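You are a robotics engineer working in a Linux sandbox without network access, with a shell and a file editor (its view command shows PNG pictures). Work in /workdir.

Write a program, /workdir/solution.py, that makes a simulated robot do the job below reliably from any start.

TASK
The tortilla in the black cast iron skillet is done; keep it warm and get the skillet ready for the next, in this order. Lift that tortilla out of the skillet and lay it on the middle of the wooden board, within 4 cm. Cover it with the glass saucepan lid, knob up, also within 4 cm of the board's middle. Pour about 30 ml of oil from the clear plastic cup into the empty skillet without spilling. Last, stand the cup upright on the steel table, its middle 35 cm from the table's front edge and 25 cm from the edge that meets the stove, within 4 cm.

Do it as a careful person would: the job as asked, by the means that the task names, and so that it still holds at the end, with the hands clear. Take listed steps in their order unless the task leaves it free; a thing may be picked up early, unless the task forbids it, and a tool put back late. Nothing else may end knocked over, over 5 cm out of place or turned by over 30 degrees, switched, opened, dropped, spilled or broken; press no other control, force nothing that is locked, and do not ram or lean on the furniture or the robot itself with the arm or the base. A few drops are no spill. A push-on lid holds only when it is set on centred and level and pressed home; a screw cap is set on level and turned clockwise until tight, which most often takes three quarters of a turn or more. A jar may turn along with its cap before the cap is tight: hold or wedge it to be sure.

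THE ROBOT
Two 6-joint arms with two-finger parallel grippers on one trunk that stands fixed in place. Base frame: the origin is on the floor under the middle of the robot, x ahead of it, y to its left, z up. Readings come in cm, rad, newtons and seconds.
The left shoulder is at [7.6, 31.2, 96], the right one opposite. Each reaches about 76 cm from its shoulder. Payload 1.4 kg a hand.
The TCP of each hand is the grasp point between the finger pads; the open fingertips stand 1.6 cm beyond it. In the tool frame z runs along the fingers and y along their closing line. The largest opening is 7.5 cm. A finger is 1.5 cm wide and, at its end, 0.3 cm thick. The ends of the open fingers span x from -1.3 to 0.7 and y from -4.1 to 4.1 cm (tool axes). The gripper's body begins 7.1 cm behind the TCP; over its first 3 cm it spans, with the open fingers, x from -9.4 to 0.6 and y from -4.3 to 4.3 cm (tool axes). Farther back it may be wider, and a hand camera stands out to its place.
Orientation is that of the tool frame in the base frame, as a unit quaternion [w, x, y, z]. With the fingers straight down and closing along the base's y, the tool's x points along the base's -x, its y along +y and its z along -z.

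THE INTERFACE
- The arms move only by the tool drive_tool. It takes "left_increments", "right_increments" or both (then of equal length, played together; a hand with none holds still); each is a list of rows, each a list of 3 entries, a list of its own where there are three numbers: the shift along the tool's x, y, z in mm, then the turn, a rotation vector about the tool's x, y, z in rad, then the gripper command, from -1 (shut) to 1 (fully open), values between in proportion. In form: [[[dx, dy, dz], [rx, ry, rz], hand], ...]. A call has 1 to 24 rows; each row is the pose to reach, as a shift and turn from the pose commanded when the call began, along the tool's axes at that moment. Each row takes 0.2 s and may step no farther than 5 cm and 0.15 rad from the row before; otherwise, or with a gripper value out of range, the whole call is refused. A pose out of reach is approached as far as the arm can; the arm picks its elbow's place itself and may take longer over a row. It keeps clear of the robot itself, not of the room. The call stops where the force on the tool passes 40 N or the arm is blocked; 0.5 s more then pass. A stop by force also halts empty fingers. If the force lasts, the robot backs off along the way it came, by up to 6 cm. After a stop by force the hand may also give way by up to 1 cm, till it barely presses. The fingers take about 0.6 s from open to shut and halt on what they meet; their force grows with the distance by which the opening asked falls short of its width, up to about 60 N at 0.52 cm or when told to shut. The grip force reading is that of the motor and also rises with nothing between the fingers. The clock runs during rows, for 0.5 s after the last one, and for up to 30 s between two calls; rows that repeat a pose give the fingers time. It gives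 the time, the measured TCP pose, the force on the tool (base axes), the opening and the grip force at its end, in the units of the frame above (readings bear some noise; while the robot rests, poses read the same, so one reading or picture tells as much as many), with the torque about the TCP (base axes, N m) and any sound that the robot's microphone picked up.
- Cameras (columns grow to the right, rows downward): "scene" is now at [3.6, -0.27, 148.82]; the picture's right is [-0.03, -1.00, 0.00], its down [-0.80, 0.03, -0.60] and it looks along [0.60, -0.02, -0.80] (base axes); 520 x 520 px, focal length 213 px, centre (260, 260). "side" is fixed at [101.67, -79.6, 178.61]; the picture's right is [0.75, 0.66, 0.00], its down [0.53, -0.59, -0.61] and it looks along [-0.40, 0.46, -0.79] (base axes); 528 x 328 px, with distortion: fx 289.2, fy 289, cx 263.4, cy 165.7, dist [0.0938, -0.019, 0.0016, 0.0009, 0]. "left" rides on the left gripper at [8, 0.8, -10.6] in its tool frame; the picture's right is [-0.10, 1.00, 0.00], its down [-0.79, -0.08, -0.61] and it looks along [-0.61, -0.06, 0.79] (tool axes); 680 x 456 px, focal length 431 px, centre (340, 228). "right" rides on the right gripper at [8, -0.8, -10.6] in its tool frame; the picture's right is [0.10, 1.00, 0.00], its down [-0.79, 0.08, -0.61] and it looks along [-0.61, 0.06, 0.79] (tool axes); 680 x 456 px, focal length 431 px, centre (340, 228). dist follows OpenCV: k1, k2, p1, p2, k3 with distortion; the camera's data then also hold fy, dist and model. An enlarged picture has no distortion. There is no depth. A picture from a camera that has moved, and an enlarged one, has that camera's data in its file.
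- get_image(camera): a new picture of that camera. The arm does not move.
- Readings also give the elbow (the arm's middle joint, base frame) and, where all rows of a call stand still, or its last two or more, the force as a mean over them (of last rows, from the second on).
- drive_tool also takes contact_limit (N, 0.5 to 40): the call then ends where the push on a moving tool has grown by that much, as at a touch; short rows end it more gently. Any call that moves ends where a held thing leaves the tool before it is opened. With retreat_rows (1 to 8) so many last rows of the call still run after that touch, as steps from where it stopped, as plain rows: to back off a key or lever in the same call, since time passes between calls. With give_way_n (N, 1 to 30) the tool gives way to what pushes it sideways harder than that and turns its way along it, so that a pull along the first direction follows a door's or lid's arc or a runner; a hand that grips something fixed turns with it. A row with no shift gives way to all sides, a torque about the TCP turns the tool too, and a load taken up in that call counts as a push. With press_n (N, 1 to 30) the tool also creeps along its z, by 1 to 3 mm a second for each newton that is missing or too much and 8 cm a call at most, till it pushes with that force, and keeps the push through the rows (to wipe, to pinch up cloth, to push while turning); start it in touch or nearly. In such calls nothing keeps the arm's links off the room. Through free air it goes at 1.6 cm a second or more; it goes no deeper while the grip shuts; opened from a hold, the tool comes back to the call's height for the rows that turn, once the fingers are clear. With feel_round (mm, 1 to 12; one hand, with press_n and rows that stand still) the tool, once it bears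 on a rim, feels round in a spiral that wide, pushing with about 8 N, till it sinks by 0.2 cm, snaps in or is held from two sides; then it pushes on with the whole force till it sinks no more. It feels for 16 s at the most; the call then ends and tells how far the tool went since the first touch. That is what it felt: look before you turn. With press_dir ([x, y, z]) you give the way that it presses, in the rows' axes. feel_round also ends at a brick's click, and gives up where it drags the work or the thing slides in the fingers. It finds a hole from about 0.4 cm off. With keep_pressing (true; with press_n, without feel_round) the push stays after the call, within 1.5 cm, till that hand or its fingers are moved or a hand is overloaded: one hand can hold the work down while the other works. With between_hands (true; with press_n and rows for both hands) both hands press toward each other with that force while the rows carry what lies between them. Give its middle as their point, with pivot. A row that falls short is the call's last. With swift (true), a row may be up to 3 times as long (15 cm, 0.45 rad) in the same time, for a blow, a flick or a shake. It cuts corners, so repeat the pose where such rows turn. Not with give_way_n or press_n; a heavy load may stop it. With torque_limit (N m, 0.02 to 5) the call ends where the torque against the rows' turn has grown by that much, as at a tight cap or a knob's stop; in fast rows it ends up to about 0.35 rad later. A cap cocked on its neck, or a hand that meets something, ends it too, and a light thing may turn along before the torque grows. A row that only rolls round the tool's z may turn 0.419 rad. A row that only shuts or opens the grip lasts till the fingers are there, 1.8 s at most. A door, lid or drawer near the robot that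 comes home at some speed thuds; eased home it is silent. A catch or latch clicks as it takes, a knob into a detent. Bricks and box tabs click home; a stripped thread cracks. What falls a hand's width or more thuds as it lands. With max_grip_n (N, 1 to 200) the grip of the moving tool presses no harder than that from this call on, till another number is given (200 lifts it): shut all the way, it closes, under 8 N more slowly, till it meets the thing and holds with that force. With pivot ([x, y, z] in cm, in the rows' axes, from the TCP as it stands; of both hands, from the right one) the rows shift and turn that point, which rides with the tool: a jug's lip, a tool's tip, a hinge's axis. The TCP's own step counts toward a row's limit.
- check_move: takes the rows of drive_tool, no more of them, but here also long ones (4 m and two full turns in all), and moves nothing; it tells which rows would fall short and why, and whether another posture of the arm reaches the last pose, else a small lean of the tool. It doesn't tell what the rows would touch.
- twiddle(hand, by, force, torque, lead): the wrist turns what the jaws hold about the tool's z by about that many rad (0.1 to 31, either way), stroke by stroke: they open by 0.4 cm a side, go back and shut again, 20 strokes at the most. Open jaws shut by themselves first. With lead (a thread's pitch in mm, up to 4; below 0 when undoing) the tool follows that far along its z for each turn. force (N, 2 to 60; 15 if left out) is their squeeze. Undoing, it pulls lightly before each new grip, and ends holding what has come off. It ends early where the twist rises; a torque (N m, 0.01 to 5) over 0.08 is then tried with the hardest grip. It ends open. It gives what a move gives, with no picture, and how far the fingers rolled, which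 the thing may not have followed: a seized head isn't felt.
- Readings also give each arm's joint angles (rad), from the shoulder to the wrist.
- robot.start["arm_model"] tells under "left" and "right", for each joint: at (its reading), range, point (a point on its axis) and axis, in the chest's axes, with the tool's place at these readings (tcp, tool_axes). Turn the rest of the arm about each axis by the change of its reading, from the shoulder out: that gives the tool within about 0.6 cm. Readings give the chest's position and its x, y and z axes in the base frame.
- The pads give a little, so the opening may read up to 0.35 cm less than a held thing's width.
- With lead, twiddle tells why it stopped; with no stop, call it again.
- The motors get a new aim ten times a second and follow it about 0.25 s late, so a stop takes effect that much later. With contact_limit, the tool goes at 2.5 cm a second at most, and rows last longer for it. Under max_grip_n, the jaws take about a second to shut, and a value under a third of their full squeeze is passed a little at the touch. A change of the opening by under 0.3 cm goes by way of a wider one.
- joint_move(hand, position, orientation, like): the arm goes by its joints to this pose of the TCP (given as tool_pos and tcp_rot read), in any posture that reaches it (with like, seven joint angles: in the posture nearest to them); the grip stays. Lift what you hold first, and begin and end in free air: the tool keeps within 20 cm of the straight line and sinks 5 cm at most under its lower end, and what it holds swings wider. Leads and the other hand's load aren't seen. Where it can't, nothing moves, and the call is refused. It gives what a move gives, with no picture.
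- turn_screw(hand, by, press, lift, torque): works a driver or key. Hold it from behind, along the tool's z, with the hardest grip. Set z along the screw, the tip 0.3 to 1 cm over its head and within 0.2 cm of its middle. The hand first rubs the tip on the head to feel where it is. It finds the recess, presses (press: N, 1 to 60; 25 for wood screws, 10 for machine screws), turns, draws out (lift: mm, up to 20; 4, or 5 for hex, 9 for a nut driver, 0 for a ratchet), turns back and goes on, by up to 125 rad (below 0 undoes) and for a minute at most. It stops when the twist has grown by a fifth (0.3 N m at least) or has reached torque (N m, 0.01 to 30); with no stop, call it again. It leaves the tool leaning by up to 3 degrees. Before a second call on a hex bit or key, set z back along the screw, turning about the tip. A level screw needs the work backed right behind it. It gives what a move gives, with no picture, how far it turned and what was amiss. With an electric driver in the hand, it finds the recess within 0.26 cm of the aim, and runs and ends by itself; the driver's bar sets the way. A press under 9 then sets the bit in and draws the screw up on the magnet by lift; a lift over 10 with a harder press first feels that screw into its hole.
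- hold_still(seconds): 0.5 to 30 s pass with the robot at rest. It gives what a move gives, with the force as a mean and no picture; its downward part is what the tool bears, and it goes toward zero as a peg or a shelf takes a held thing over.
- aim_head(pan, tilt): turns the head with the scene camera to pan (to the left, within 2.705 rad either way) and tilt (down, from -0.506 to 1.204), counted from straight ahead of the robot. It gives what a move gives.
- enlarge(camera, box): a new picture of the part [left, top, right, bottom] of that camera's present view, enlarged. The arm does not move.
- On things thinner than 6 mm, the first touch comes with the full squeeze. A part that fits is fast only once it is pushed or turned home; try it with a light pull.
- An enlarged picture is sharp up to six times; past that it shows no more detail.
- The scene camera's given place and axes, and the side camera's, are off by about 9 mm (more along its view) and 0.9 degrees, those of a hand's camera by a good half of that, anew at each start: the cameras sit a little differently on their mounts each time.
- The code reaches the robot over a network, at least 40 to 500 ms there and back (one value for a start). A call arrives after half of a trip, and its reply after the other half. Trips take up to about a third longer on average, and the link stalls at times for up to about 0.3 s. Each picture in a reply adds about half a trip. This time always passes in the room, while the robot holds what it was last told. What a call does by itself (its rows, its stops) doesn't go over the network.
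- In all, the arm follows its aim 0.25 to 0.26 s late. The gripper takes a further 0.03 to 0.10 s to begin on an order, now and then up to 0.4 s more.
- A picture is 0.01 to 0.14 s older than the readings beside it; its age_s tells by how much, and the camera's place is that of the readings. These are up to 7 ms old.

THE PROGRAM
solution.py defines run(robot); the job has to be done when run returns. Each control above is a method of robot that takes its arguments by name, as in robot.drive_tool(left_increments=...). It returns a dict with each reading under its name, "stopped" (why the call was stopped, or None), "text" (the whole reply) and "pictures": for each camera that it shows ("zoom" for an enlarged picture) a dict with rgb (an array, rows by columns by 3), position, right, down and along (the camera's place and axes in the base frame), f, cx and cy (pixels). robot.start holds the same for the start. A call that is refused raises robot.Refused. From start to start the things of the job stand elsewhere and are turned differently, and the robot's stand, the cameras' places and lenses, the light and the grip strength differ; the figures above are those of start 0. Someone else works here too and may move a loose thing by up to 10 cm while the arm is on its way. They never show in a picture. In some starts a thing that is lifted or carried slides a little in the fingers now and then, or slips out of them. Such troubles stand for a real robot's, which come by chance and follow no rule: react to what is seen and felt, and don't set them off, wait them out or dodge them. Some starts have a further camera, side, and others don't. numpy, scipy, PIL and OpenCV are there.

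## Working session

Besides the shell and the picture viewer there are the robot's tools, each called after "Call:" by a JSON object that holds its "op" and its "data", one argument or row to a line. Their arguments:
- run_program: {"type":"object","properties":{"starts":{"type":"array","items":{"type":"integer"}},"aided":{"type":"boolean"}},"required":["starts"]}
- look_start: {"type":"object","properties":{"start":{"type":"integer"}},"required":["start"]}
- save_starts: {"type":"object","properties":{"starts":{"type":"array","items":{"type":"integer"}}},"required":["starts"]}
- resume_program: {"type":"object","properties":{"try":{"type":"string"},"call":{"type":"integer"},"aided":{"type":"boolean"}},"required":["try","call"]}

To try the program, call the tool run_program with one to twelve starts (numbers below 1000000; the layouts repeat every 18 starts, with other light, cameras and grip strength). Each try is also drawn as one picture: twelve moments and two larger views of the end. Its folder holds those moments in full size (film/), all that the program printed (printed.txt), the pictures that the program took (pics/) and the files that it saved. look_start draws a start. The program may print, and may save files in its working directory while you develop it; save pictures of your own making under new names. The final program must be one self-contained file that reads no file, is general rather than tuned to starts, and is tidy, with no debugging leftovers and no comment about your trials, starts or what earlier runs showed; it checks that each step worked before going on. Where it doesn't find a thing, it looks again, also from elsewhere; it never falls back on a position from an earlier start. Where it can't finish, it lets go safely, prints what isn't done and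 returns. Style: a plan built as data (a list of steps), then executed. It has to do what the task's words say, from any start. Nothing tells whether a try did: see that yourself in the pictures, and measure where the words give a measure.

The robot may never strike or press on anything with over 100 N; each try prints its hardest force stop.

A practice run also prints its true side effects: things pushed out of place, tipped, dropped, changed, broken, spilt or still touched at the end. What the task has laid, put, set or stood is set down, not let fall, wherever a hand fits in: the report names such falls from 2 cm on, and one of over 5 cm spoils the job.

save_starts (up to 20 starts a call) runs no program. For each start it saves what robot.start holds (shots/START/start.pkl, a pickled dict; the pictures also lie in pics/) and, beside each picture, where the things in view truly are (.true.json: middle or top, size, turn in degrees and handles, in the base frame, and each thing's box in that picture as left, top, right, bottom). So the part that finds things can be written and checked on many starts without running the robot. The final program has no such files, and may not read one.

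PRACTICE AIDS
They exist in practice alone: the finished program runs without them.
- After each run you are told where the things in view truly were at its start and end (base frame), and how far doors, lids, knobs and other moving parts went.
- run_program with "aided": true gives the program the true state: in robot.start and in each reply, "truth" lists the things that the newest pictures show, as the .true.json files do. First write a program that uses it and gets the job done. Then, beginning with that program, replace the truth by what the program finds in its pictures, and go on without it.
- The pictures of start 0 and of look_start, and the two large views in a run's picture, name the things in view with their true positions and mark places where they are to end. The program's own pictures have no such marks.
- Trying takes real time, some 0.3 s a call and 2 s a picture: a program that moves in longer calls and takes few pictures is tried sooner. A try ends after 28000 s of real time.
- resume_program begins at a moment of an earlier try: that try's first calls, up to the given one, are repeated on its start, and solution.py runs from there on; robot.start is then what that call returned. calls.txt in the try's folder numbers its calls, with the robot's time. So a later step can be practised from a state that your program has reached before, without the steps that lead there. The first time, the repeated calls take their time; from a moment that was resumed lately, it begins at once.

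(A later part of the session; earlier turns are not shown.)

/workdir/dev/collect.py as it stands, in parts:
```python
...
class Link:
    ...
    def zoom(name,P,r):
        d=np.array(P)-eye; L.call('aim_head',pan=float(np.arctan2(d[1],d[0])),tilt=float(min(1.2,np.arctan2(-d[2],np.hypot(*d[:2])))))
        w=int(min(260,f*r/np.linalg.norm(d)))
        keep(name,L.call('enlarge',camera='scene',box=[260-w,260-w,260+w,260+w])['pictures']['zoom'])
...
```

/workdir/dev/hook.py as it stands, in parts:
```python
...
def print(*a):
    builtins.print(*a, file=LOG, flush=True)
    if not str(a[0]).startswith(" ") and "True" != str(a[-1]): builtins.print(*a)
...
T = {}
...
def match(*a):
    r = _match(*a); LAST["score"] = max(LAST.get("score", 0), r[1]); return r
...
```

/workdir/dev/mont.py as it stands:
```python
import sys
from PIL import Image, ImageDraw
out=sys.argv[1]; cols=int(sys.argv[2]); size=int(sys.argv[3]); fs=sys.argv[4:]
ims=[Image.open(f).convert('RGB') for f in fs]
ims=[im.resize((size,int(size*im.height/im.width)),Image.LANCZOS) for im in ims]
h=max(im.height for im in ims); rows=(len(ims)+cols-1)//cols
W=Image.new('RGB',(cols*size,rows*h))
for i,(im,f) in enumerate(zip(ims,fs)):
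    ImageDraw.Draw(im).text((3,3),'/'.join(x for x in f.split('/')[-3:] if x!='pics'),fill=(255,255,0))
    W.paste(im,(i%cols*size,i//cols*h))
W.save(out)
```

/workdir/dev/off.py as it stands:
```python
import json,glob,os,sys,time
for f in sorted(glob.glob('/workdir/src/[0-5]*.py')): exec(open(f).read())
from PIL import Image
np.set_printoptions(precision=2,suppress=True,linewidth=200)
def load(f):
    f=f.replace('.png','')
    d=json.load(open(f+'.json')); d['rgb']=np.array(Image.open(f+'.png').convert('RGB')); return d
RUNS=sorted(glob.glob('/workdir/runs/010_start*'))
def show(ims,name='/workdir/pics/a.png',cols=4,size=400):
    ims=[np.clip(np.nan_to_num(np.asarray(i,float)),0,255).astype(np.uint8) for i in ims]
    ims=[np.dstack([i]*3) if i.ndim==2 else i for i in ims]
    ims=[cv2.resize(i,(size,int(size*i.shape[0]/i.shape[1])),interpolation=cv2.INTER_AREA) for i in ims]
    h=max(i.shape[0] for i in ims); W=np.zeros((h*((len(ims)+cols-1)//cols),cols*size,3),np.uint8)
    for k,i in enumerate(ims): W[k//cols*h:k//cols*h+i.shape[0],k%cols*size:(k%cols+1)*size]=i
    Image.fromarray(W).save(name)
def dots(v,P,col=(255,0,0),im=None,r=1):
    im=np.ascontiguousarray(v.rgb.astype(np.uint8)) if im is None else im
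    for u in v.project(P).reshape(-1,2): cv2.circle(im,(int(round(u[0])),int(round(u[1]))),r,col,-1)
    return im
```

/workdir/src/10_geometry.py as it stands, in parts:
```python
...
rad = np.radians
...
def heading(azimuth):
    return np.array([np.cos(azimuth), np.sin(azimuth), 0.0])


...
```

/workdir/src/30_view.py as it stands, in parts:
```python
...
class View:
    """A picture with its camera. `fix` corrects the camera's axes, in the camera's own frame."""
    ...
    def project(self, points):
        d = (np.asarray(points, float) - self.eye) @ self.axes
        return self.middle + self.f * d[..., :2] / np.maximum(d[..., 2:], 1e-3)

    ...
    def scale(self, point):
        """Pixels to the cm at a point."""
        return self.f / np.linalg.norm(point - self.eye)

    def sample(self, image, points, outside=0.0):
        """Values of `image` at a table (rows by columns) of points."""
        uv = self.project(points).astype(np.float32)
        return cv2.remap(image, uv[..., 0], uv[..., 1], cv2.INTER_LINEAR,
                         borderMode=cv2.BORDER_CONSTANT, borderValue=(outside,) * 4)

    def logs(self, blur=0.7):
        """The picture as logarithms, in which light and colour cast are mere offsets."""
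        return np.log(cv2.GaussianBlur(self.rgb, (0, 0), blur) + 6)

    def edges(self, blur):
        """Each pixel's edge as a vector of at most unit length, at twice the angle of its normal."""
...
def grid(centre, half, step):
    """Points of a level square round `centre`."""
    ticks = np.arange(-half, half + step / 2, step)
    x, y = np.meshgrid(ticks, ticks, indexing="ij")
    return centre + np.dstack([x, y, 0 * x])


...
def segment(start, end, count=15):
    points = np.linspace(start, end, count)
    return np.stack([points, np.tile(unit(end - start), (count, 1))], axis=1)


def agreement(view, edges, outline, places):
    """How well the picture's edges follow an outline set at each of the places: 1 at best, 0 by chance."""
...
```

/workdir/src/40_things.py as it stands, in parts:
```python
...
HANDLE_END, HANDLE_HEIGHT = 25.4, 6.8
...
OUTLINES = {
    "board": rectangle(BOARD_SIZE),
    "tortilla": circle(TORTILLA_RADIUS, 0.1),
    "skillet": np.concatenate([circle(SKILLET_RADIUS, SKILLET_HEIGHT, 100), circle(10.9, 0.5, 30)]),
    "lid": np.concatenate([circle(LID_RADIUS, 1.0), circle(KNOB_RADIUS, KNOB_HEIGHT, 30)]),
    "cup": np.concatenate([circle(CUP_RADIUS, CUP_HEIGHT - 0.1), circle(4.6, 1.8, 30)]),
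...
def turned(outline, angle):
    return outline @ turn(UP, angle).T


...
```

```bash
cd /workdir && cut -c1-230 runs/014_start116/log.txt | tail -42; echo; cut -c1-200 runs/014_start109/log.txt | tail -30; ls runs/014_start109/pics | tr '\n' ' '
```

```text
       tortilla [64.4, -49.0, 90.6] tilt None z 90.6 open 1.0 | cup [75.0, -23.5, 93.8] tilt 0 z [90.0, 97.7] open 
   grip <lambda> 15 [0] [13.3] 0.0s
line the head camera up with the hands True
   see 19 board True 0.95 [ 49.33 -12.44  92.2 ] [0.33 0.56]
   see 23 skillet True 0.75 [ 65.13 -48.64  90.  ] [1.06 0.44]
   see 27 tortilla True 0.94 [ 65.62 -48.59  90.5 ] [1.22 0.41]
   see 31 lid True 0.66 [54.06 21.87 90.  ] [-0.04  0.57]
   see 35 cup True 0.85 [ 75.9  -22.88  90.  ] [0.9  0.62]
   spot [70.11 -9.24 90.  ] handle 253.5
find the things and the table's edges True
   grip pinch_pose 47 [0] [2.8] 0.3s
   still 42 tortilla True 0.74 tortilla [64.4, -49.0, 90.6] tilt None z 90.6 open 1.0
     lead 44 right miss [-0.08  0.03  0.02] [-0.19 -0.27  0.03] at [ 63.03 -47.79  94.48] lead [-0.03  0.28  0.72] dR [-0.59 -1.24  0.1 ] F [7.5, -2.8, 1.7] gap 7.47
     lead 45 right miss [-0.04 -0.08 -0.11] [ 0.13  0.56 -0.13] at [ 62.99 -47.68  93.41] lead [-0.07  0.2   0.61] dR [-0.41 -0.62 -0.04] F [8.5, -3.1, 0.4] gap 7.47
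   fingers 47 right 0 at [ 64.6  -48.3   93.21] lead [0. 0. 0.] dR [2.2  6.6  0.28] F [0.1, 0.2, 8.8] gap 0.34
       tortilla [66.4, -48.3, 91.1] tilt None z 93.8 open 0.76 | cup [75.0, -23.5, 93.8] tilt 0 z [90.0, 97.7] open 
   hold 53 at [ 63.43 -47.91 103.62] lead [ 0.22 -0.09  0.38] dR [-0.09 -0.62  0.37] F [-13.0, 4.0, -6.5] gap 0.31 tortilla [64.6, -47.5, 98.8] tilt None z 103.4 open 0.41
   grip pinch_pose 20 [0] [9.0] 0.0s
   still 57 board True 0.83 board [49.0, -13.0, 91.1] tilt 0 z [90.0, 92.2] open 
   hold 57 at [ 46.77 -13.57 103.43] lead [-0.04  0.08  0.57] dR [ 0.29 -0.85  0.78] F [6.4, 2.3, 3.6] gap 0.31 tortilla [46.6, -13.9, 99.7] tilt None z 106.4 open 0.35
     lead 59 right miss [-0.1   0.    0.01] [-0.16  0.02  0.37] at [ 46.83 -13.49  96.79] lead [-0.12  0.02  0.27] dR [-0.   -0.28  0.99] F [7.5, 3.3, 2.3] gap 0.31
     lead 60 right miss [-0.1   0.05 -0.28] [-0.03  0.05  0.28] at [ 46.83 -13.54  95.58] lead [-0.22  0.07 -0.01] dR [-0.   -0.24  1.19] F [4.7, 2.0, 3.8] gap 0.31
     lead 61 right miss [-0.27  0.01 -0.96] [-0.36  1.43 -0.09] at [ 47.   -13.5   95.26] lead [-0.48  0.09 -0.97] dR [-0.36  1.18  1.05] F [4.7, 2.2, 6.8] gap 0.31
     lead 62 right miss [-0.21  0.02 -0.82] [-0.43  1.89 -0.21] at [ 46.94 -13.51  95.12] lead [-0.69  0.11 -1.79] dR [-0.71  2.79  0.86] F [-1.4, -1.0, 4.6] gap 0.31
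     lead 63 right miss [-0.31  0.05 -0.61] [-0.47  2.   -0.09] at [ 47.04 -13.54  94.91] lead [-0.99  0.16 -2.4 ] dR [-1.08  4.42  0.8 ] F [-0.6, -0.7, 7.0] gap 0.31
   fingers 64 right 7.5 at [ 47.09 -13.55  94.41] lead [-1.04  0.17 -1.9 ] dR [-0.81  3.76  0.71] F [-2.4, -2.7, 3.1] gap 7.44
       tortilla [48.1, -11.7, 92.5] tilt None z 93.8 open 1.0 | cup [75.0, -23.5, 93.8] tilt 0 z [90.0, 97.7] open 
   see 70 board True 0.95 [ 49.3  -12.45  92.2 ] [0.3  0.55]
   see 72 tortilla True 0.92 [ 48.41 -11.17  92.2 ] [0.71 0.53]
lay the tortilla on the middle of the board True
   see 74 lid True 0.68 [54.11 21.88 90.  ] [0.01 0.58]
   grip knob_pose 45 [0, 0] [6.9, 6.9] 0.1s
   still 78 lid True 0.67 lid [54.1, 21.3, 92.9] tilt 0 z [90.0, 95.8] open 
     lead 80 left miss [-0.05 -0.02 -0.  ] [0.14 0.3  0.01] at [53.88 21.94 97.56] lead [-0.15 -0.01 -0.64] dR [0.35 0.65 0.05] F [3.5, -0.2, 3.0] gap 7.5
     lead 81 left miss [ 0.11 -0.05  0.1 ] [-0.1  -0.04 -0.08] at [53.72 21.97 96.56] lead [-0.04 -0.06 -0.54] dR [ 0.22  0.55 -0.02] F [-0.8, 0.4, -0.2] gap 7.5
     lead 82 left miss [ 0.07  0.05 -0.07] [-0.08 -0.05  0.18] at [53.76 21.87 95.93] lead [ 0.03 -0.   -0.62] dR [0.16 0.51 0.17] F [0.5, 1.2, 2.9] gap 7.5
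     lead 83 left miss [-0.38  0.13 -0.54] [ 0.1   1.07 -0.03] at [54.21 21.79 95.6 ] lead [-0.36  0.13 -1.16] dR [0.28 1.59 0.1 ] F [0.5, 0.0, 3.2] gap 7.5
     lead 84 left miss [-0.54  0.1  -0.4 ] [ 0.15  1.69 -0.03] at [54.37 21.82 95.46] lead [-0.9   0.23 -1.56] dR [0.41 3.06 0.08] F [0.8, -0.6, 3.9] gap 7.5
     lead 85 left miss [-0.57  0.1  -0.35] [ 0.32  1.93 -0.09] at [54.4  21.82 95.41] lead [-1.47  0.34 -1.91] dR [ 0.7   4.65 -0.01] F [0.4, 0.6, 1.8] gap 7.5
   fingers 86 left 0 at [53.25 22.04 94.14] lead [-0.32  0.12 -0.64] dR [ 0.1   1.2  -0.15] F [-1.1, -0.1, 0.6] gap 0.0
       lid [50.2, 17.1, 92.9] tilt 0 z [90.0, 95.8] open 
cover the tortilla with the lid TROUBLE the lid is not in the fingers

take the hands out of the view True
   see 8 board True 0.90 [41.46 -6.86 92.2 ] [-2.54  1.14]
   fingers 9 right 0 at [ 22.9  -51.16 104.95] lead [-0.14  0.03  0.05] dR [-0.11 -0.15 -0.2 ] F [1.7, -2.2, 2.8] gap 0.0
       tortilla [62.6, -41.2, 90.6] tilt None z 90.6 open 1.0 | cup [64.7, -4.2, 93.8] tilt 0 z [90.0, 97.7] open 
   grip <lambda> 12 [0] [13.7] 0.0s
line the head camera up with the hands True
   see 19 board True 0.93 [44.15 -8.   92.2 ] [0.15 0.  ]
   see 23 skillet True 0.73 [ 63.08 -41.58  90.  ] [ 0.85 -0.55]
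   see 27 tortilla False 0.58 None 
   see 29 tortilla False 0.66 None 
   see 33 tortilla False 0.59 None 
   see 35 tortilla False 0.13 None 
   see 39 tortilla False 0.61 None 
   see 41 tortilla False 0.59 None 
   see 45 tortilla False 0.59 None 
   see 47 tortilla True 0.74 [73.63 -4.73 90.  ] [11.03 36.47]
   see 51 lid True 0.86 [38.11 25.2  90.  ] [0.31 0.2 ]
   see 55 cup True 0.79 [65.34 -4.16 90.  ] [0.64 0.04]
   spot [65.05 -5.2  90.  ] handle 230.99999999999997
find the things and the table's edges True
lay the tortilla on the middle of the board TROUBLE the right hand does not reach there
000_left.json 000_left.png 000_right.json 000_right.png 000_scene.json 000_scene.png 000_side.json 000_side.png 007_zoom.json 007_zoom.png 010_zoom.json 010_zoom.png 017_zoom.json 017_zoom.png 024_zoom.json 024_zoom.png 026_zoom.json 026_zoom.png 029_zoom.json 029_zoom.png 031_zoom.json 031_zoom.png 033_zoom.json 033_zoom.png 036_zoom.json 036_zoom.png 038_zoom.json 038_zoom.png 040_zoom.json 040_zoom.png 043_zoom.json 043_zoom.png 045_zoom.json 045_zoom.png 047_zoom.json 047_zoom.png 050_zoom.json 050_zoom.png 052_zoom.json 052_zoom.png 054_zoom.json 054_zoom.png 057_zoom.json 057_zoom.png 059_zoom.json 059_zoom.png 061_zoom.json 061_zoom.png 064_zoom.json 064_zoom.png 066_zoom.json 066_zoom.png 068_zoom.json 068_zoom.png 071_zoom.json 071_zoom.png 
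```

```bash
cd /workdir && ls runs/014_start116 runs/014_start116/film; tail -15 runs/014_start116/calls.txt | cut -c1-150; cat runs/014_start116/printed.txt; python3 dev/mont.py pics/a.png 4 400 runs/014_start109/pics/033_zoom.png runs/014_start109/pics/054_zoom.png runs/014_start116/pics/033_zoom.png $(ls runs/014_start116/pics/*zoom.png | tail -3) $(ls runs/014_start116/film/* | tail -2)
```

```text
runs/014_start116:
calls.txt
cup035.pkl
film
film.png
log.txt
pics
printed.txt
solution.py

runs/014_start116/film:
00_0s.png
01_15s.png
02_25s.png
03_40s.png
04_52s.png
05_62s.png
06_69s.png
07_82s.png
08_93s.png
09_104s.png
10_114s.png
11_124s.png
72 106.3 s enlarge
73 107.9 s aim_head
74 108.0 s enlarge
75 113.5 s drive_tool
76 114.3 s drive_tool
77 115.3 s aim_head
78 115.4 s enlarge
79 116.6 s drive_tool
80 117.7 s drive_tool
81 118.7 s drive_tool
82 119.6 s drive_tool
83 120.6 s drive_tool
84 121.5 s drive_tool
85 122.5 s drive_tool
86 124.5 s drive_tool
cover the tortilla with the lid TROUBLE the lid is not in the fingersTraceback (most recent call last):
  File "/workdir/dev/mont.py", line 4, in <module>
    ims=[Image.open(f).convert('RGB') for f in fs]
         ~~~~~~~~~~^^^
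    fp = builtins.open(filename, "rb")
FileNotFoundError: [Errno 2] No such file or directory: 'runs/014_start116/pics/033_zoom.png'
```

View /workdir/pics/a.png

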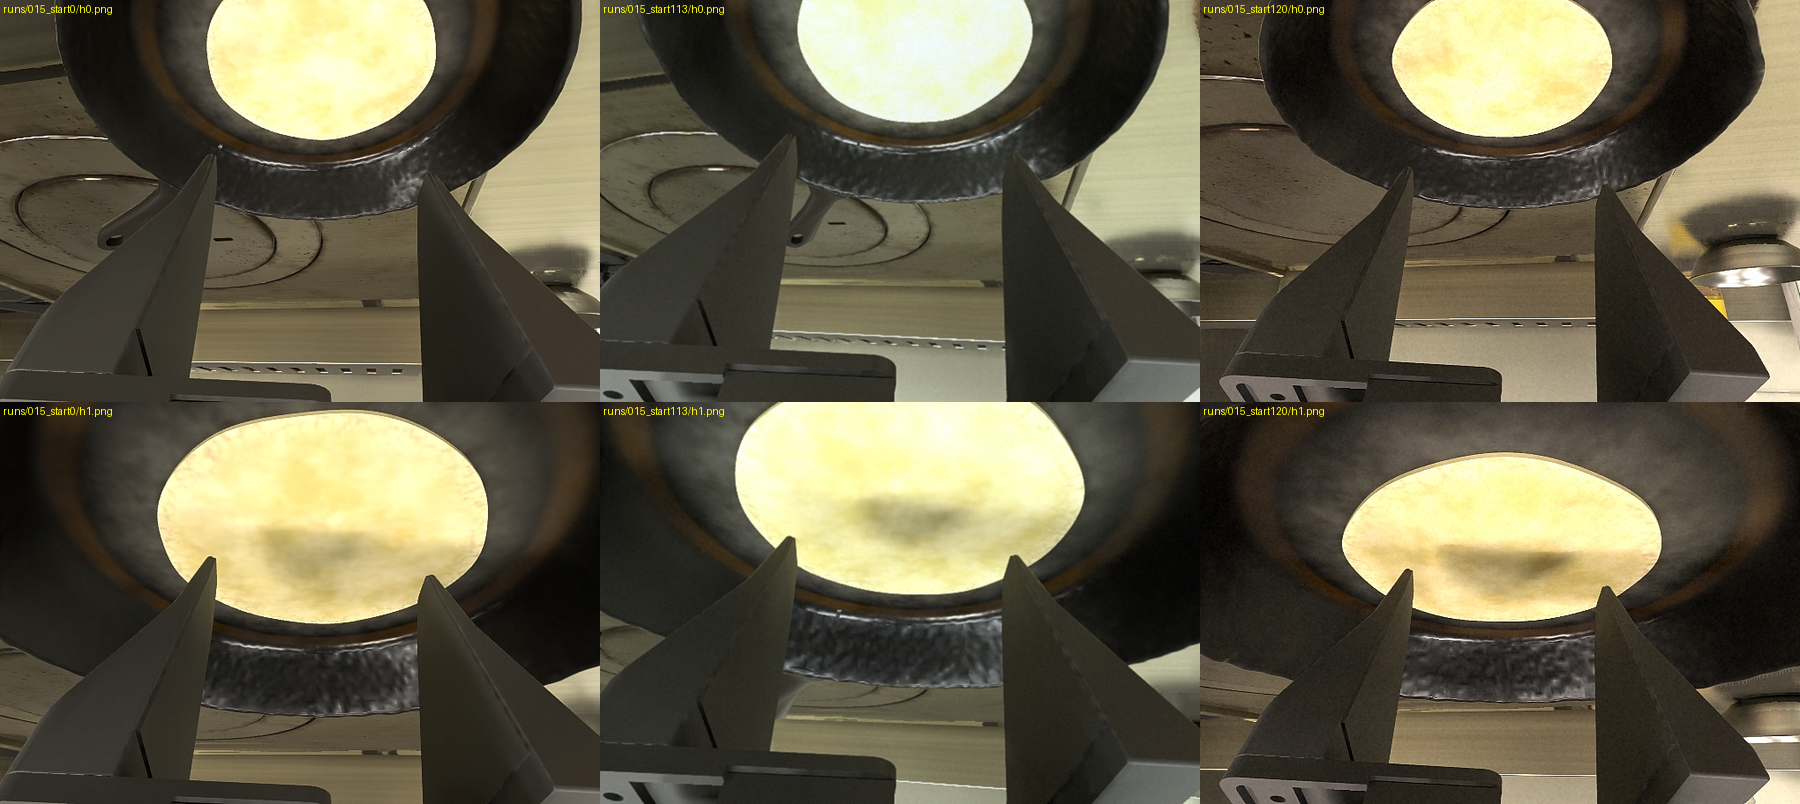

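```bash
cd /workdir && ls runs/014_start116/pics | grep png | tr '\n' ' '; python3 dev/mont.py pics/a.png 3 520 runs/014_start109/pics/033_zoom.png runs/014_start109/pics/054_zoom.png $(ls runs/014_start116/pics/*zoom.png | tail -2) $(ls runs/014_start116/film/* | tail -2)
```

```text
000_left.png 000_right.png 000_scene.png 000_side.png 010_zoom.png 012_zoom.png 018_zoom.png 023_zoom.png 025_zoom.png 027_zoom.png 030_zoom.png 032_zoom.png 034_zoom.png 037_zoom.png 039_zoom.png 041_zoom.png 043_zoom.png 046_zoom.png 050_zoom.png 069_zoom.png 086_zoom.png 088_zoom.png 090_zoom.png 095_zoom.png 
```

View /workdir/pics/a.png

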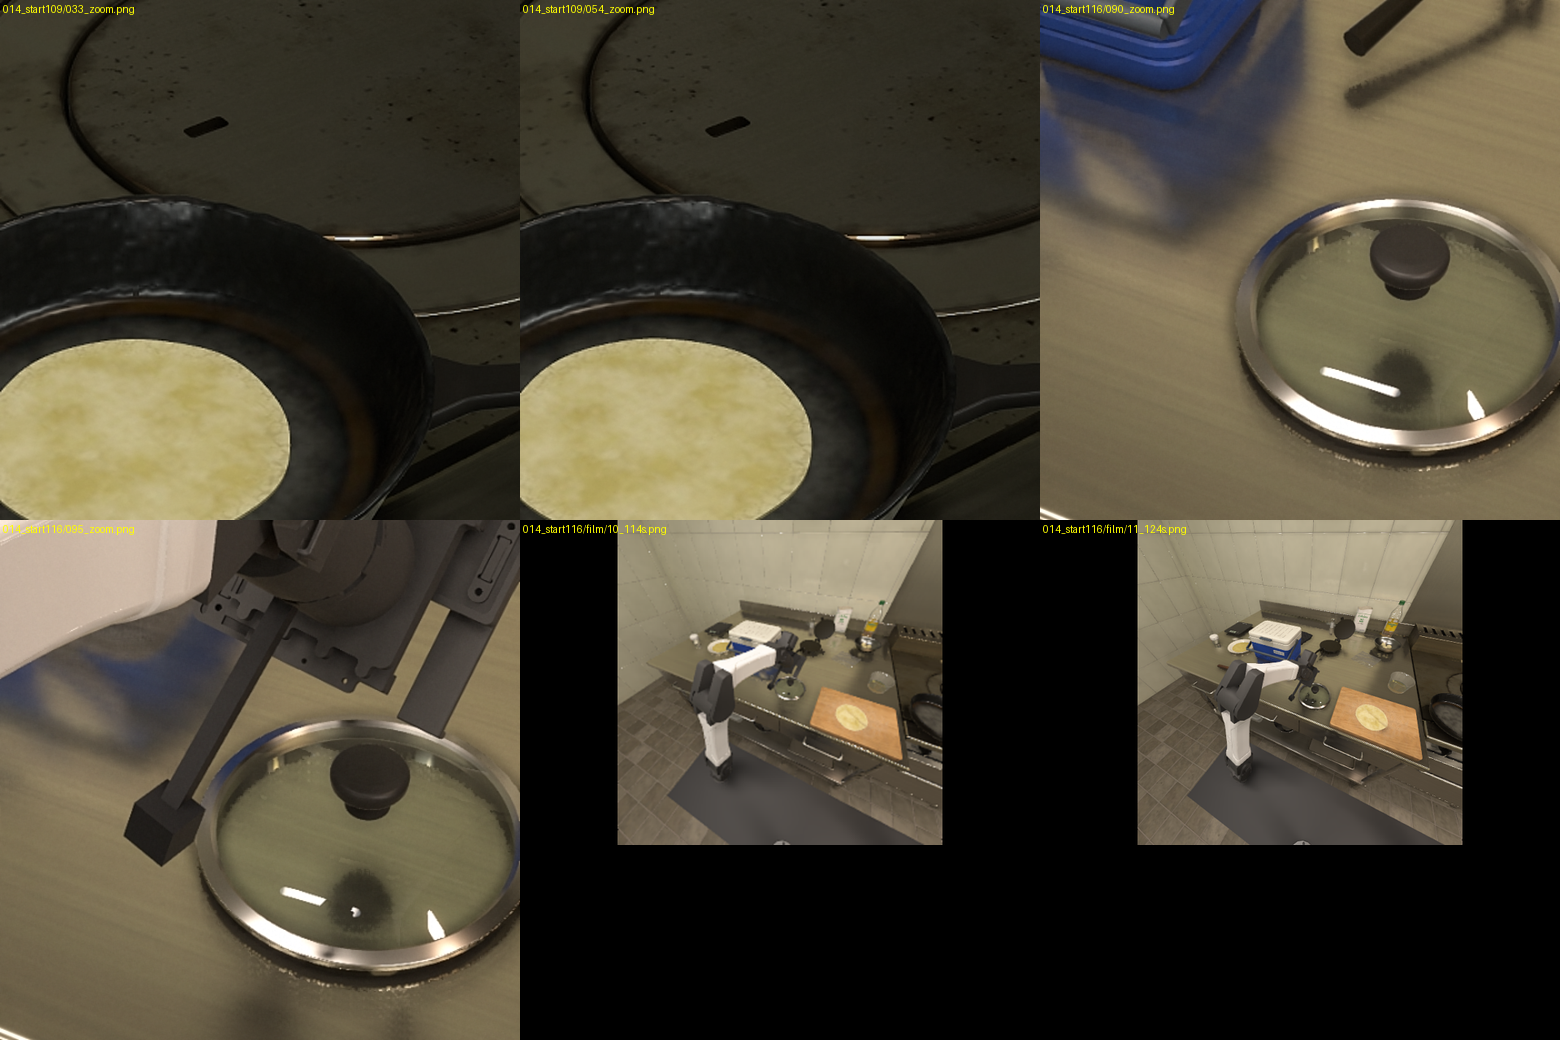

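```bash
cd /workdir && cat > solution.py <<'E'
def run(robot):
    r = robot.get_image(camera="scene")
    print([(t["name"], t["centre"]) for t in r["truth"] if "lid" in t["name"]], r["left_tool_pos"] if "left_tool_pos" in r else robot.start["left_tool_pos"])
    r = robot.aim_head(pan=-0.6, tilt=0.7)
    print([k for k in r], list(r.get("pictures", {})), r["head pan, tilt"])
    p = robot.enlarge(camera="scene", box=[200,200,320,320])["pictures"]["zoom"]
    print({k: v for k, v in p.items() if k != "rgb"})
E
cat runs/014_start109/pics/033_zoom.json; echo; cat runs/014_start109/pics/000_scene.json; echo; cat runs/014_start116/pics/090_zoom.json
```

```text
{"position": [3.31, -5.54, 151.2], "right": [-0.5736, -0.8192, 0.0], "down": [-0.5003, 0.3503, -0.7918], "along": [0.6486, -0.4542, -0.6108], "f": 2017.8, "cx": 260.0, "cy": 260.0, "age_s": 0.02}
{"position": [3.77, 0.27, 149.04], "right": [0.0318, -0.9995, 0.0], "down": [-0.7803, -0.0248, -0.6249], "along": [0.6246, 0.0198, -0.7807], "f": 225.1, "cx": 260.0, "cy": 260.0, "age_s": 0.038}
{"position": [3.56, 3.64, 149.84], "right": [0.4075, -0.9132, 0.0], "down": [-0.6571, -0.2932, -0.6945], "along": [0.6342, 0.283, -0.7195], "f": 1487.7, "cx": 260.0, "cy": 260.0, "age_s": 0.051}
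```

Call:
{"op": "resume_program", "data": {
  "try": "014_start116",
  "call": 82,
  "aided": true
}}

```text
start 116: the program ran to its end; ended at 122 s after 3 calls; force stops 0; side effects: saucepan lid is still touched; picture: runs/016_start116/film.png
truly, at the start (base frame, cm): tortilla middle [64.4, -49.0, 90.6], its own corners [[62.3, -55.7, 90.6], [71.0, -51.2, 90.6], [66.6, -42.3, 90.6], [57.8, -46.9, 90.6]], 100% lying open; board top [49.0, -13.0, 92.2], turned -90.0 degrees; saucepan lid middle [54.1, 21.3, 92.9], turned -30.0 degrees; deli cup middle [75.0, -23.5, 93.8], turned -14.0 degrees; cast iron skillet middle [62.2, -55.2, 93.4], turned -107.0 degrees; wooden board middle [49.0, -13.0, 91.1], turned -90.0 degrees; middle drawer middle [51.9, 43.2, 75.4], slid to 0.0 (shut 0.0, open 38.0); right drawer middle [51.9, -4.1, 75.4], slid to 0.0 (shut 0.0, open 38.0); hot plate knob middle [53.2, -49.0, 80.0], turned to 180.0 degrees (shut 0.0, open 180.0); cooler handle middle [65.7, 54.5, 100.0], turned to 112.0 degrees (shut 112.0, open 0.0)
truly, at the end (base frame, cm): tortilla middle [47.7, -11.7, 92.5], its own corners [[53.7, -15.1, 92.3], [51.0, -5.6, 92.3], [41.6, -8.5, 92.3], [44.4, -17.7, 93.4]], 100% lying open; board top [49.0, -13.0, 92.2], turned -90.0 degrees; saucepan lid middle [50.2, 17.1, 92.9], turned -30.0 degrees; deli cup middle [75.0, -23.5, 93.8], turned -14.0 degrees; cast iron skillet middle [62.2, -55.2, 93.4], turned -107.0 degrees; press lever middle [80.9, 29.1, 93.9], turned to 183.0 degrees (shut 0.0, open 183.0); middle drawer middle [51.9, 43.2, 75.4], slid to 0.0 (shut 0.0, open 38.0); right drawer middle [51.9, -4.1, 75.4], slid to 0.0 (shut 0.0, open 38.0); cooler handle middle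 [65.7, 54.5, 100.0], turned to 112.0 degrees (shut 112.0, open 0.0); wooden board middle [49.0, -13.0, 91.1], turned -90.0 degrees; hot plate knob middle [53.2, -49.0, 80.0], turned to 180.0 degrees (shut 0.0, open 180.0); beach cooler middle [75.5, 54.5, 98.2], turned -90.0 degrees
truly, parts that move: middle drawer slides from 0 (shut) to 380 (open) mm: 0 at the start, 0 to 0 on the way, 0 at the end; right drawer slides from 0 (shut) to 380 (open) mm: 0 at the start, 0 to 0 on the way, 0 at the end; hot plate knob turns from 0 (shut) to 180 (open) degrees: 180 at the start, 180 to 180 on the way, 180 at the end; cooler handle turns from 112 (shut) to 0 (open) degrees: 112 at the start, 112 to 112 on the way, 112 at the end; press lever turns from 0 (shut) to 183 (open) degrees: 183 at the start, 183 to 183 on the way, 183 at the end; cooler lid turns from 0 (shut) to 108 (open) degrees: -0 at the start, -0 to -0 on the way, -0 at the end
[('saucepan lid', [50.2, 17.1, 92.9]), ('cooler lid', [75.3, 54.5, 107.8])] [53.76, 21.89, 95.95]
['stopped', 'text', 'time', 'left_tool_pos', 'left_tcp_rot', 'left_contact_force', 'left_moment', 'left_finger_gap', 'left_finger_force', 'left_joint angles', 'left_elbow', 'right_tool_pos', 'right_tcp_rot', 'right_contact_force', 'right_moment', 'right_finger_gap', 'right_finger_force', 'right_joint angles', 'right_elbow', 'chest position', 'chest axes', 'head pan, tilt', 'truth', 'pictures'] [] [-0.6, 0.698]
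{'position': array([  3.22,  -5.36, 150.8 ]), 'right': array([-0.5652, -0.825 ,  0.    ]), 'down': array([-0.5307,  0.3636, -0.7656]), 'along': array([ 0.6316, -0.4327, -0.6433]), 'f': 967.0, 'cx': 260.0, 'cy': 260.0, 'age_s': 0.027}
```

```bash
cd /workdir && cat > dev/t8.py <<'E'
exec(open('/workdir/dev/off.py').read())
import re
fs=[]
for r in RUNS: fs+= [r+'/wide.png', r+'/pan.png']
ims=[]
for f in fs:
    d=load(f); v=View(d); T={t['name']:t for t in d['truth']} if 'truth' in d else d['T']
    L=v.logs(1.0)
    def col(c,h):
        s=v.sample(L,grid(np.array(c,float),h,0.5)).reshape(-1,3); m=np.median(s,0); return '%.2f %.2f %.2f'%(m[1],m[0]-m[1],m[1]-m[2])
    m=np.median(L.reshape(-1,3),0)
    print(f[-22:], 'tort',col(T['tortilla']['centre'],3), '| med %.2f %.2f %.2f'%(m[1],m[0]-m[1],m[1]-m[2]), '| board', col(T['wooden board']['centre'],6) if 'wooden board' in T and 'wide' in f else '', '| table', col([45,12,90],2) if 'wide' in f else '')
    if 'wide' in f: ims.append(v.rgb)
show(ims,cols=4,size=480)
E
ls runs/010_start21 | tr '\n' ' '; python3 dev/t8.py
```

```text
board.json board.png calls.txt cup.json cup.png cuphand.json cuphand.png film film.png lid.json lid.png lidhand.json lidhand.png lidhover.json lidhover.png mid.json mid.png pan.json pan.png pics printed.txt solution.py tip_left.json tip_left.png tip_right.json tip_right.png tiphand_left.json tiphand_left.png tiphand_right.json tiphand_right.png wide.json wide.png s/010_start21/wide.png tort 5.45 0.09 0.33 | med 4.58 0.07 0.07 | board 5.20 0.23 0.29 | table 4.79 0.03 0.21
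ns/010_start21/pan.png tort 5.56 -0.00 0.17 | med 4.41 0.10 0.24 | board  | table 
s/010_start22/wide.png tort 5.29 0.08 0.36 | med 4.38 0.04 0.09 | board 5.04 0.22 0.33 | table 4.70 0.05 0.26
ns/010_start22/pan.png tort 5.30 0.08 0.36 | med 4.06 0.08 0.25 | board  | table 
s/010_start23/wide.png tort 5.42 0.06 0.35 | med 4.52 0.05 0.15 | board 5.20 0.21 0.35 | table 4.93 0.05 0.28
ns/010_start23/pan.png tort 5.36 0.08 0.38 | med 4.15 0.09 0.28 | board  | table 
s/010_start24/wide.png tort 5.41 0.03 0.32 | med 4.52 -0.01 0.07 | board 5.20 0.16 0.28 | table 4.95 0.01 0.24
ns/010_start24/pan.png tort 5.46 0.02 0.29 | med 4.24 0.03 0.22 | board  | table 
s/010_start26/wide.png tort 5.39 0.02 0.33 | med 4.51 -0.02 0.07 | board 5.17 0.15 0.29 | table 4.86 0.00 0.24
ns/010_start26/pan.png tort 5.35 0.02 0.33 | med 4.09 0.02 0.22 | board  | table 
s/010_start27/wide.png tort 5.47 0.03 0.28 | med 4.58 -0.01 0.03 | board 5.23 0.16 0.25 | table 4.99 0.00 0.21
ns/010_start27/pan.png tort 5.56 -0.00 0.15 | med 4.40 0.03 0.18 | board  | table 
s/010_start32/wide.png tort 5.33 0.10 0.35 | med 4.42 0.06 0.09 | board 5.06 0.23 0.32 | table 4.66 0.01 0.26
ns/010_start32/pan.png tort 5.25 0.11 0.36 | med 4.02 0.10 0.22 | board  | table 
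s/010_start37/wide.png tort 5.36 0.09 0.33 | med 4.48 0.06 0.10 | board 5.14 0.21 0.30 | table 4.87 0.07 0.26
ns/010_start37/pan.png tort 5.45 0.08 0.32 | med 4.19 0.09 0.21 | board  | table 
```

View /workdir/pics/a.png

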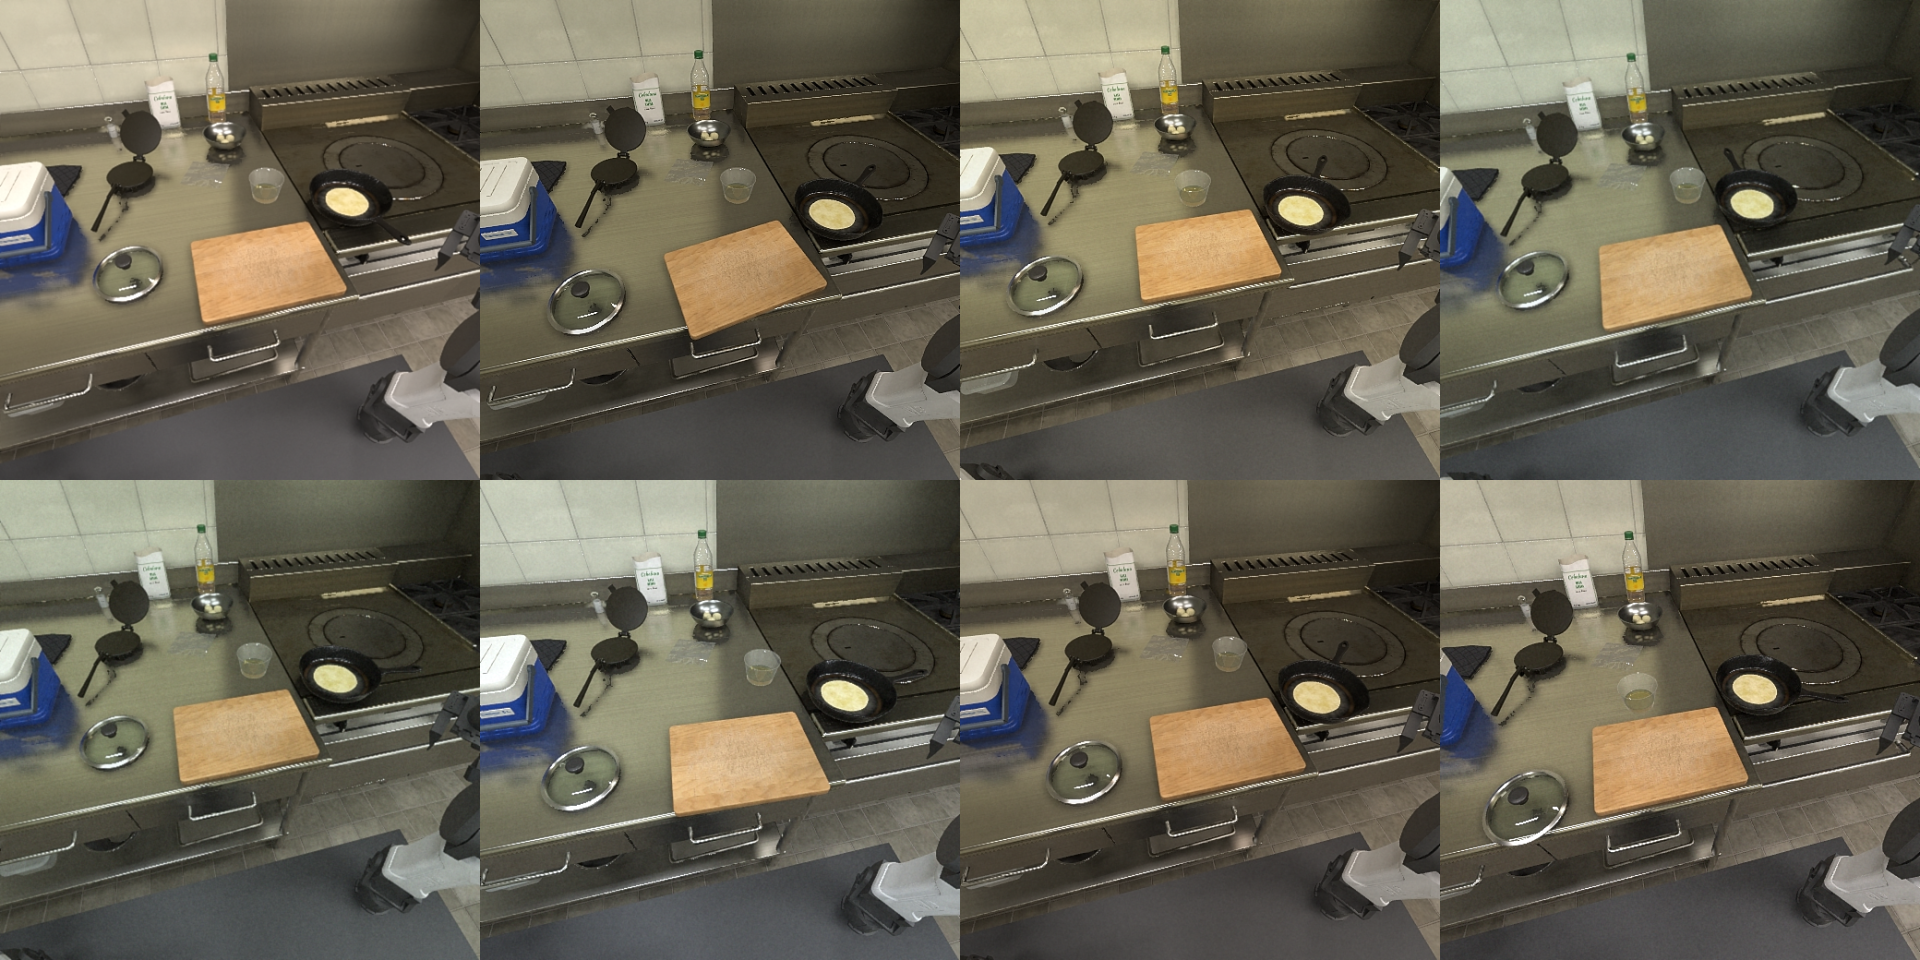

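```bash
cd /workdir && grep -v cmd runs/015_start120/log.txt | cut -c1-900; cat dev/level.py | head -60; ls runs/013_start0 | tr '\n' ' '; grep -E "oil|fingers" runs/013_start0/log.txt | cut -c1-200
```

```text
 lean 32
     lead 7 right miss [-0.34  0.04  0.06] [-0.17  0.29 -0.01] at [ 61.11 -42.9   94.74] lead [-0.15  0.13 -0.33] dR [-0.26  0.4   0.09] F [6.8, -2.4, 3.7] gap 7.5
  free roll -0.05 tipz 92.01 M -0.08 Fz 4.5 pitch 33.0 [-1.33  0.33]
  press roll -0.51 tipz 91.90 M -0.16 Fz 4.3 pitch 37.2 [-0.23 -0.11]
  time: 19.6 / left_tool_pos: [23.69, 46.31, 103.47] / left_tcp_rot: [0.0, -0.003, 1.0, 0.006] / left_contact_force: [-0.3, 0.1, -0.1] / left_mean force: [0.09, 0.07, -0.08] / left_moment: [0.05, -0.01, 0.02] / left_finger_gap: 7.5 / left_finger_force: 0.1 / left_joint angles: [-0.632, 0.023, 0.0, 1.585, 1.527, 1.58, -0.625] / left_elbow: [8.1, 31.51, 122.39] / right_tool_pos: [62.33, -43.38, 93.18] / right_tcp_rot: [0.316, 0.108, 0.942, -0.041] / right_contact_force: [-4.3, 2.4, 4.3] / right_mean force: [7.85, -2.07, 6.82] / right_moment: [-0.17, -0.02, -0.09] / right_finger_gap: 7.5 / right_finger_force: 0.0 / right_joint angl
  tortilla [66.3, -44.3, 90.6] tilt None z 90.6 open 1.0
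exec(open('/workdir/dev/off.py').read())
H=np.arange(-1.0,9,0.01)
def profile(f):
    v=View(load(f)); E=v.edges(1.8); L=v.logs(0.6)
    g=v.on_plane(v.middle,92.5); g[2]=90
    c,s=match(v,E,OUTLINES['cup'],g,4)
    a=np.arctan2(*(v.eye-c)[[1,0]])
    P=np.array([c+circle(4.3+0.16*h,h,40,(a-0.5,a+0.5))[:,0] for h in H])
    return v.sample(L,P).mean(1)
def level(f):
    p=profile(f); g=gaussian_filter(p,(4,0),order=(1,0))
    def peak(y,lo,hi):
        m=(H>lo)&(H<hi); y=y[m]; w=np.maximum(y-0.6*y.max(),0); return (H[m]*w).sum()/w.sum()
    top=peak(-(g[:,0]-g[:,1]),0.9,3); bottom=peak(g[:,0]-g[:,2],-0.8,0.9)
    return top-bottom,top,bottom
if __name__=='__main__':
    im=np.full((800,1500,3),255,np.uint8)
    for k,f in enumerate(sys.argv[1:]):
        print(f,np.round(level(f),3).tolist())
        if k<4:
            p=profile(f)
            for y,col in ((p[:,0]-p[:,1],(255,0,0)),(p[:,1]-p[:,2],(0,160,0)),(p.mean(1),(0,0,0))):
                y=y-np.median(y[:50]); cv2.polylines(im,[np.column_stack([(H+1)*150,100+200*k-y*300]).astype(np.int32)],False,col)
    for h in range(9): cv2.line(im,((h+1)*150,0),((h+1)*150,800),(200,200,255))
    Image.fromarray(im).save('/workdir/pics/a.png')
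calls.txt film film.png pics printed.txt solution.py grep: runs/013_start0/log.txt: No such file or directory
```

```bash
cd /workdir && ls shots/0 shots/0/pics; cat > dev/t9.py <<'E'
exec(open('/workdir/dev/off.py').read())
import re
def yaw(n):
    d=json.load(open(glob.glob('/workdir/shots/%d/pics/*scene.true.json'%(n%18))[0]))
    d=d if isinstance(d,list) else d['things'] if 'things' in d else d
    t=[t for t in d if 'skillet' in t['name']][0]; return t['yaw'], np.array(t['centre'])-6.4*heading(rad(t['yaw']))
print([round(yaw(n)[0]) for n in range(18)])
ims=[]
for r in sorted(glob.glob('/workdir/runs/014_*'))+['/workdir/runs/013_start0']:
    n=int(r.split('start')[1]); y,c=yaw(n); c[2]=90
    best=None
    for f in sorted(glob.glob(r+'/pics/*zoom.png')):
        v=View(load(f)); u=v.project(c); w=260/v.scale(c)
        if np.abs(u-260).max()<130 and 24<w<30: best=f; break
    v=View(load(best)); E=v.edges(max(0.8,0.14*v.scale(c))); c,s=match(v,E,OUTLINES['skillet'],c,4)
    side = np.array([(15.0, 0.87, 4.75), (22.7, 1.45, 5.7), (HANDLE_END, 0.6, 6.4)])
    side = np.concatenate([segment(side[0], side[1], 12), segment(side[1], side[2], 4)])
    A=np.arange(0,360,1.5)
    S=np.array([[agreement(v,E,turned(s_,rad(a)),c[None])[0] for s_ in (side,side*[1,-1,1])] for a in A])
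    k=np.argmin(np.abs((A-y+180)%360-180))
    print(n,y%360,A[S.mean(1).argmax()],A[S.min(1).argmax()],S[k-2:k+3].T)
    im=dots(v,turned(np.concatenate([side,side*[1,-1,1]]),rad(y))[:,0]+c,im=np.clip(v.rgb*2.2,0,255).astype(np.uint8)); ims.append(im)
show(ims,cols=4,size=500)
E
python3 dev/t9.py
```

```text
shots/0:
pics
start.pkl

shots/0/pics:
000_left.json
000_left.png
000_left.true.json
000_right.json
000_right.png
000_right.true.json
000_scene.json
000_scene.png
000_scene.true.json
000_side.json
000_side.png
000_side.true.json
[-59, -129, -12, -173, -56, -41, 2, -78, -107, -90, -62, -95, -172, -4, -46, 0, -89, 0]
109 231.0 232.5 232.5 [[0.46 0.2  0.2  0.76 0.65]
 [0.19 0.29 0.76 0.87 0.8 ]]
111 187.0 183.0 183.0 [[ 0.32  0.1  -0.1  -0.02 -0.05]
 [ 0.26  0.01  0.1   0.08  0.5 ]]
113 319.0 318.0 318.0 [[-0.02  0.77  0.32 -0.12 -0.11]
 [-0.09  0.72  0.5   0.25 -0.08]]
116 253.0 253.5 253.5 [[0.03 0.42 0.87 0.35 0.22]
 [0.58 0.81 0.88 0.7  0.31]]
120 188.0 189.0 189.0 [[ 0.02  0.05  0.16  0.65 -0.06]
 [-0.02  0.06  0.79  0.51  0.11]]
122 314.0 315.0 315.0 [[ 0.39 -0.06  0.1   0.7   0.01]
 [-0.21 -0.09  0.1   0.49  0.38]]
0 301.0 301.5 301.5 [[ 0.2   0.05  0.76  0.4  -0.09]
 [-0.04  0.22  0.59  0.37  0.45]]
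```

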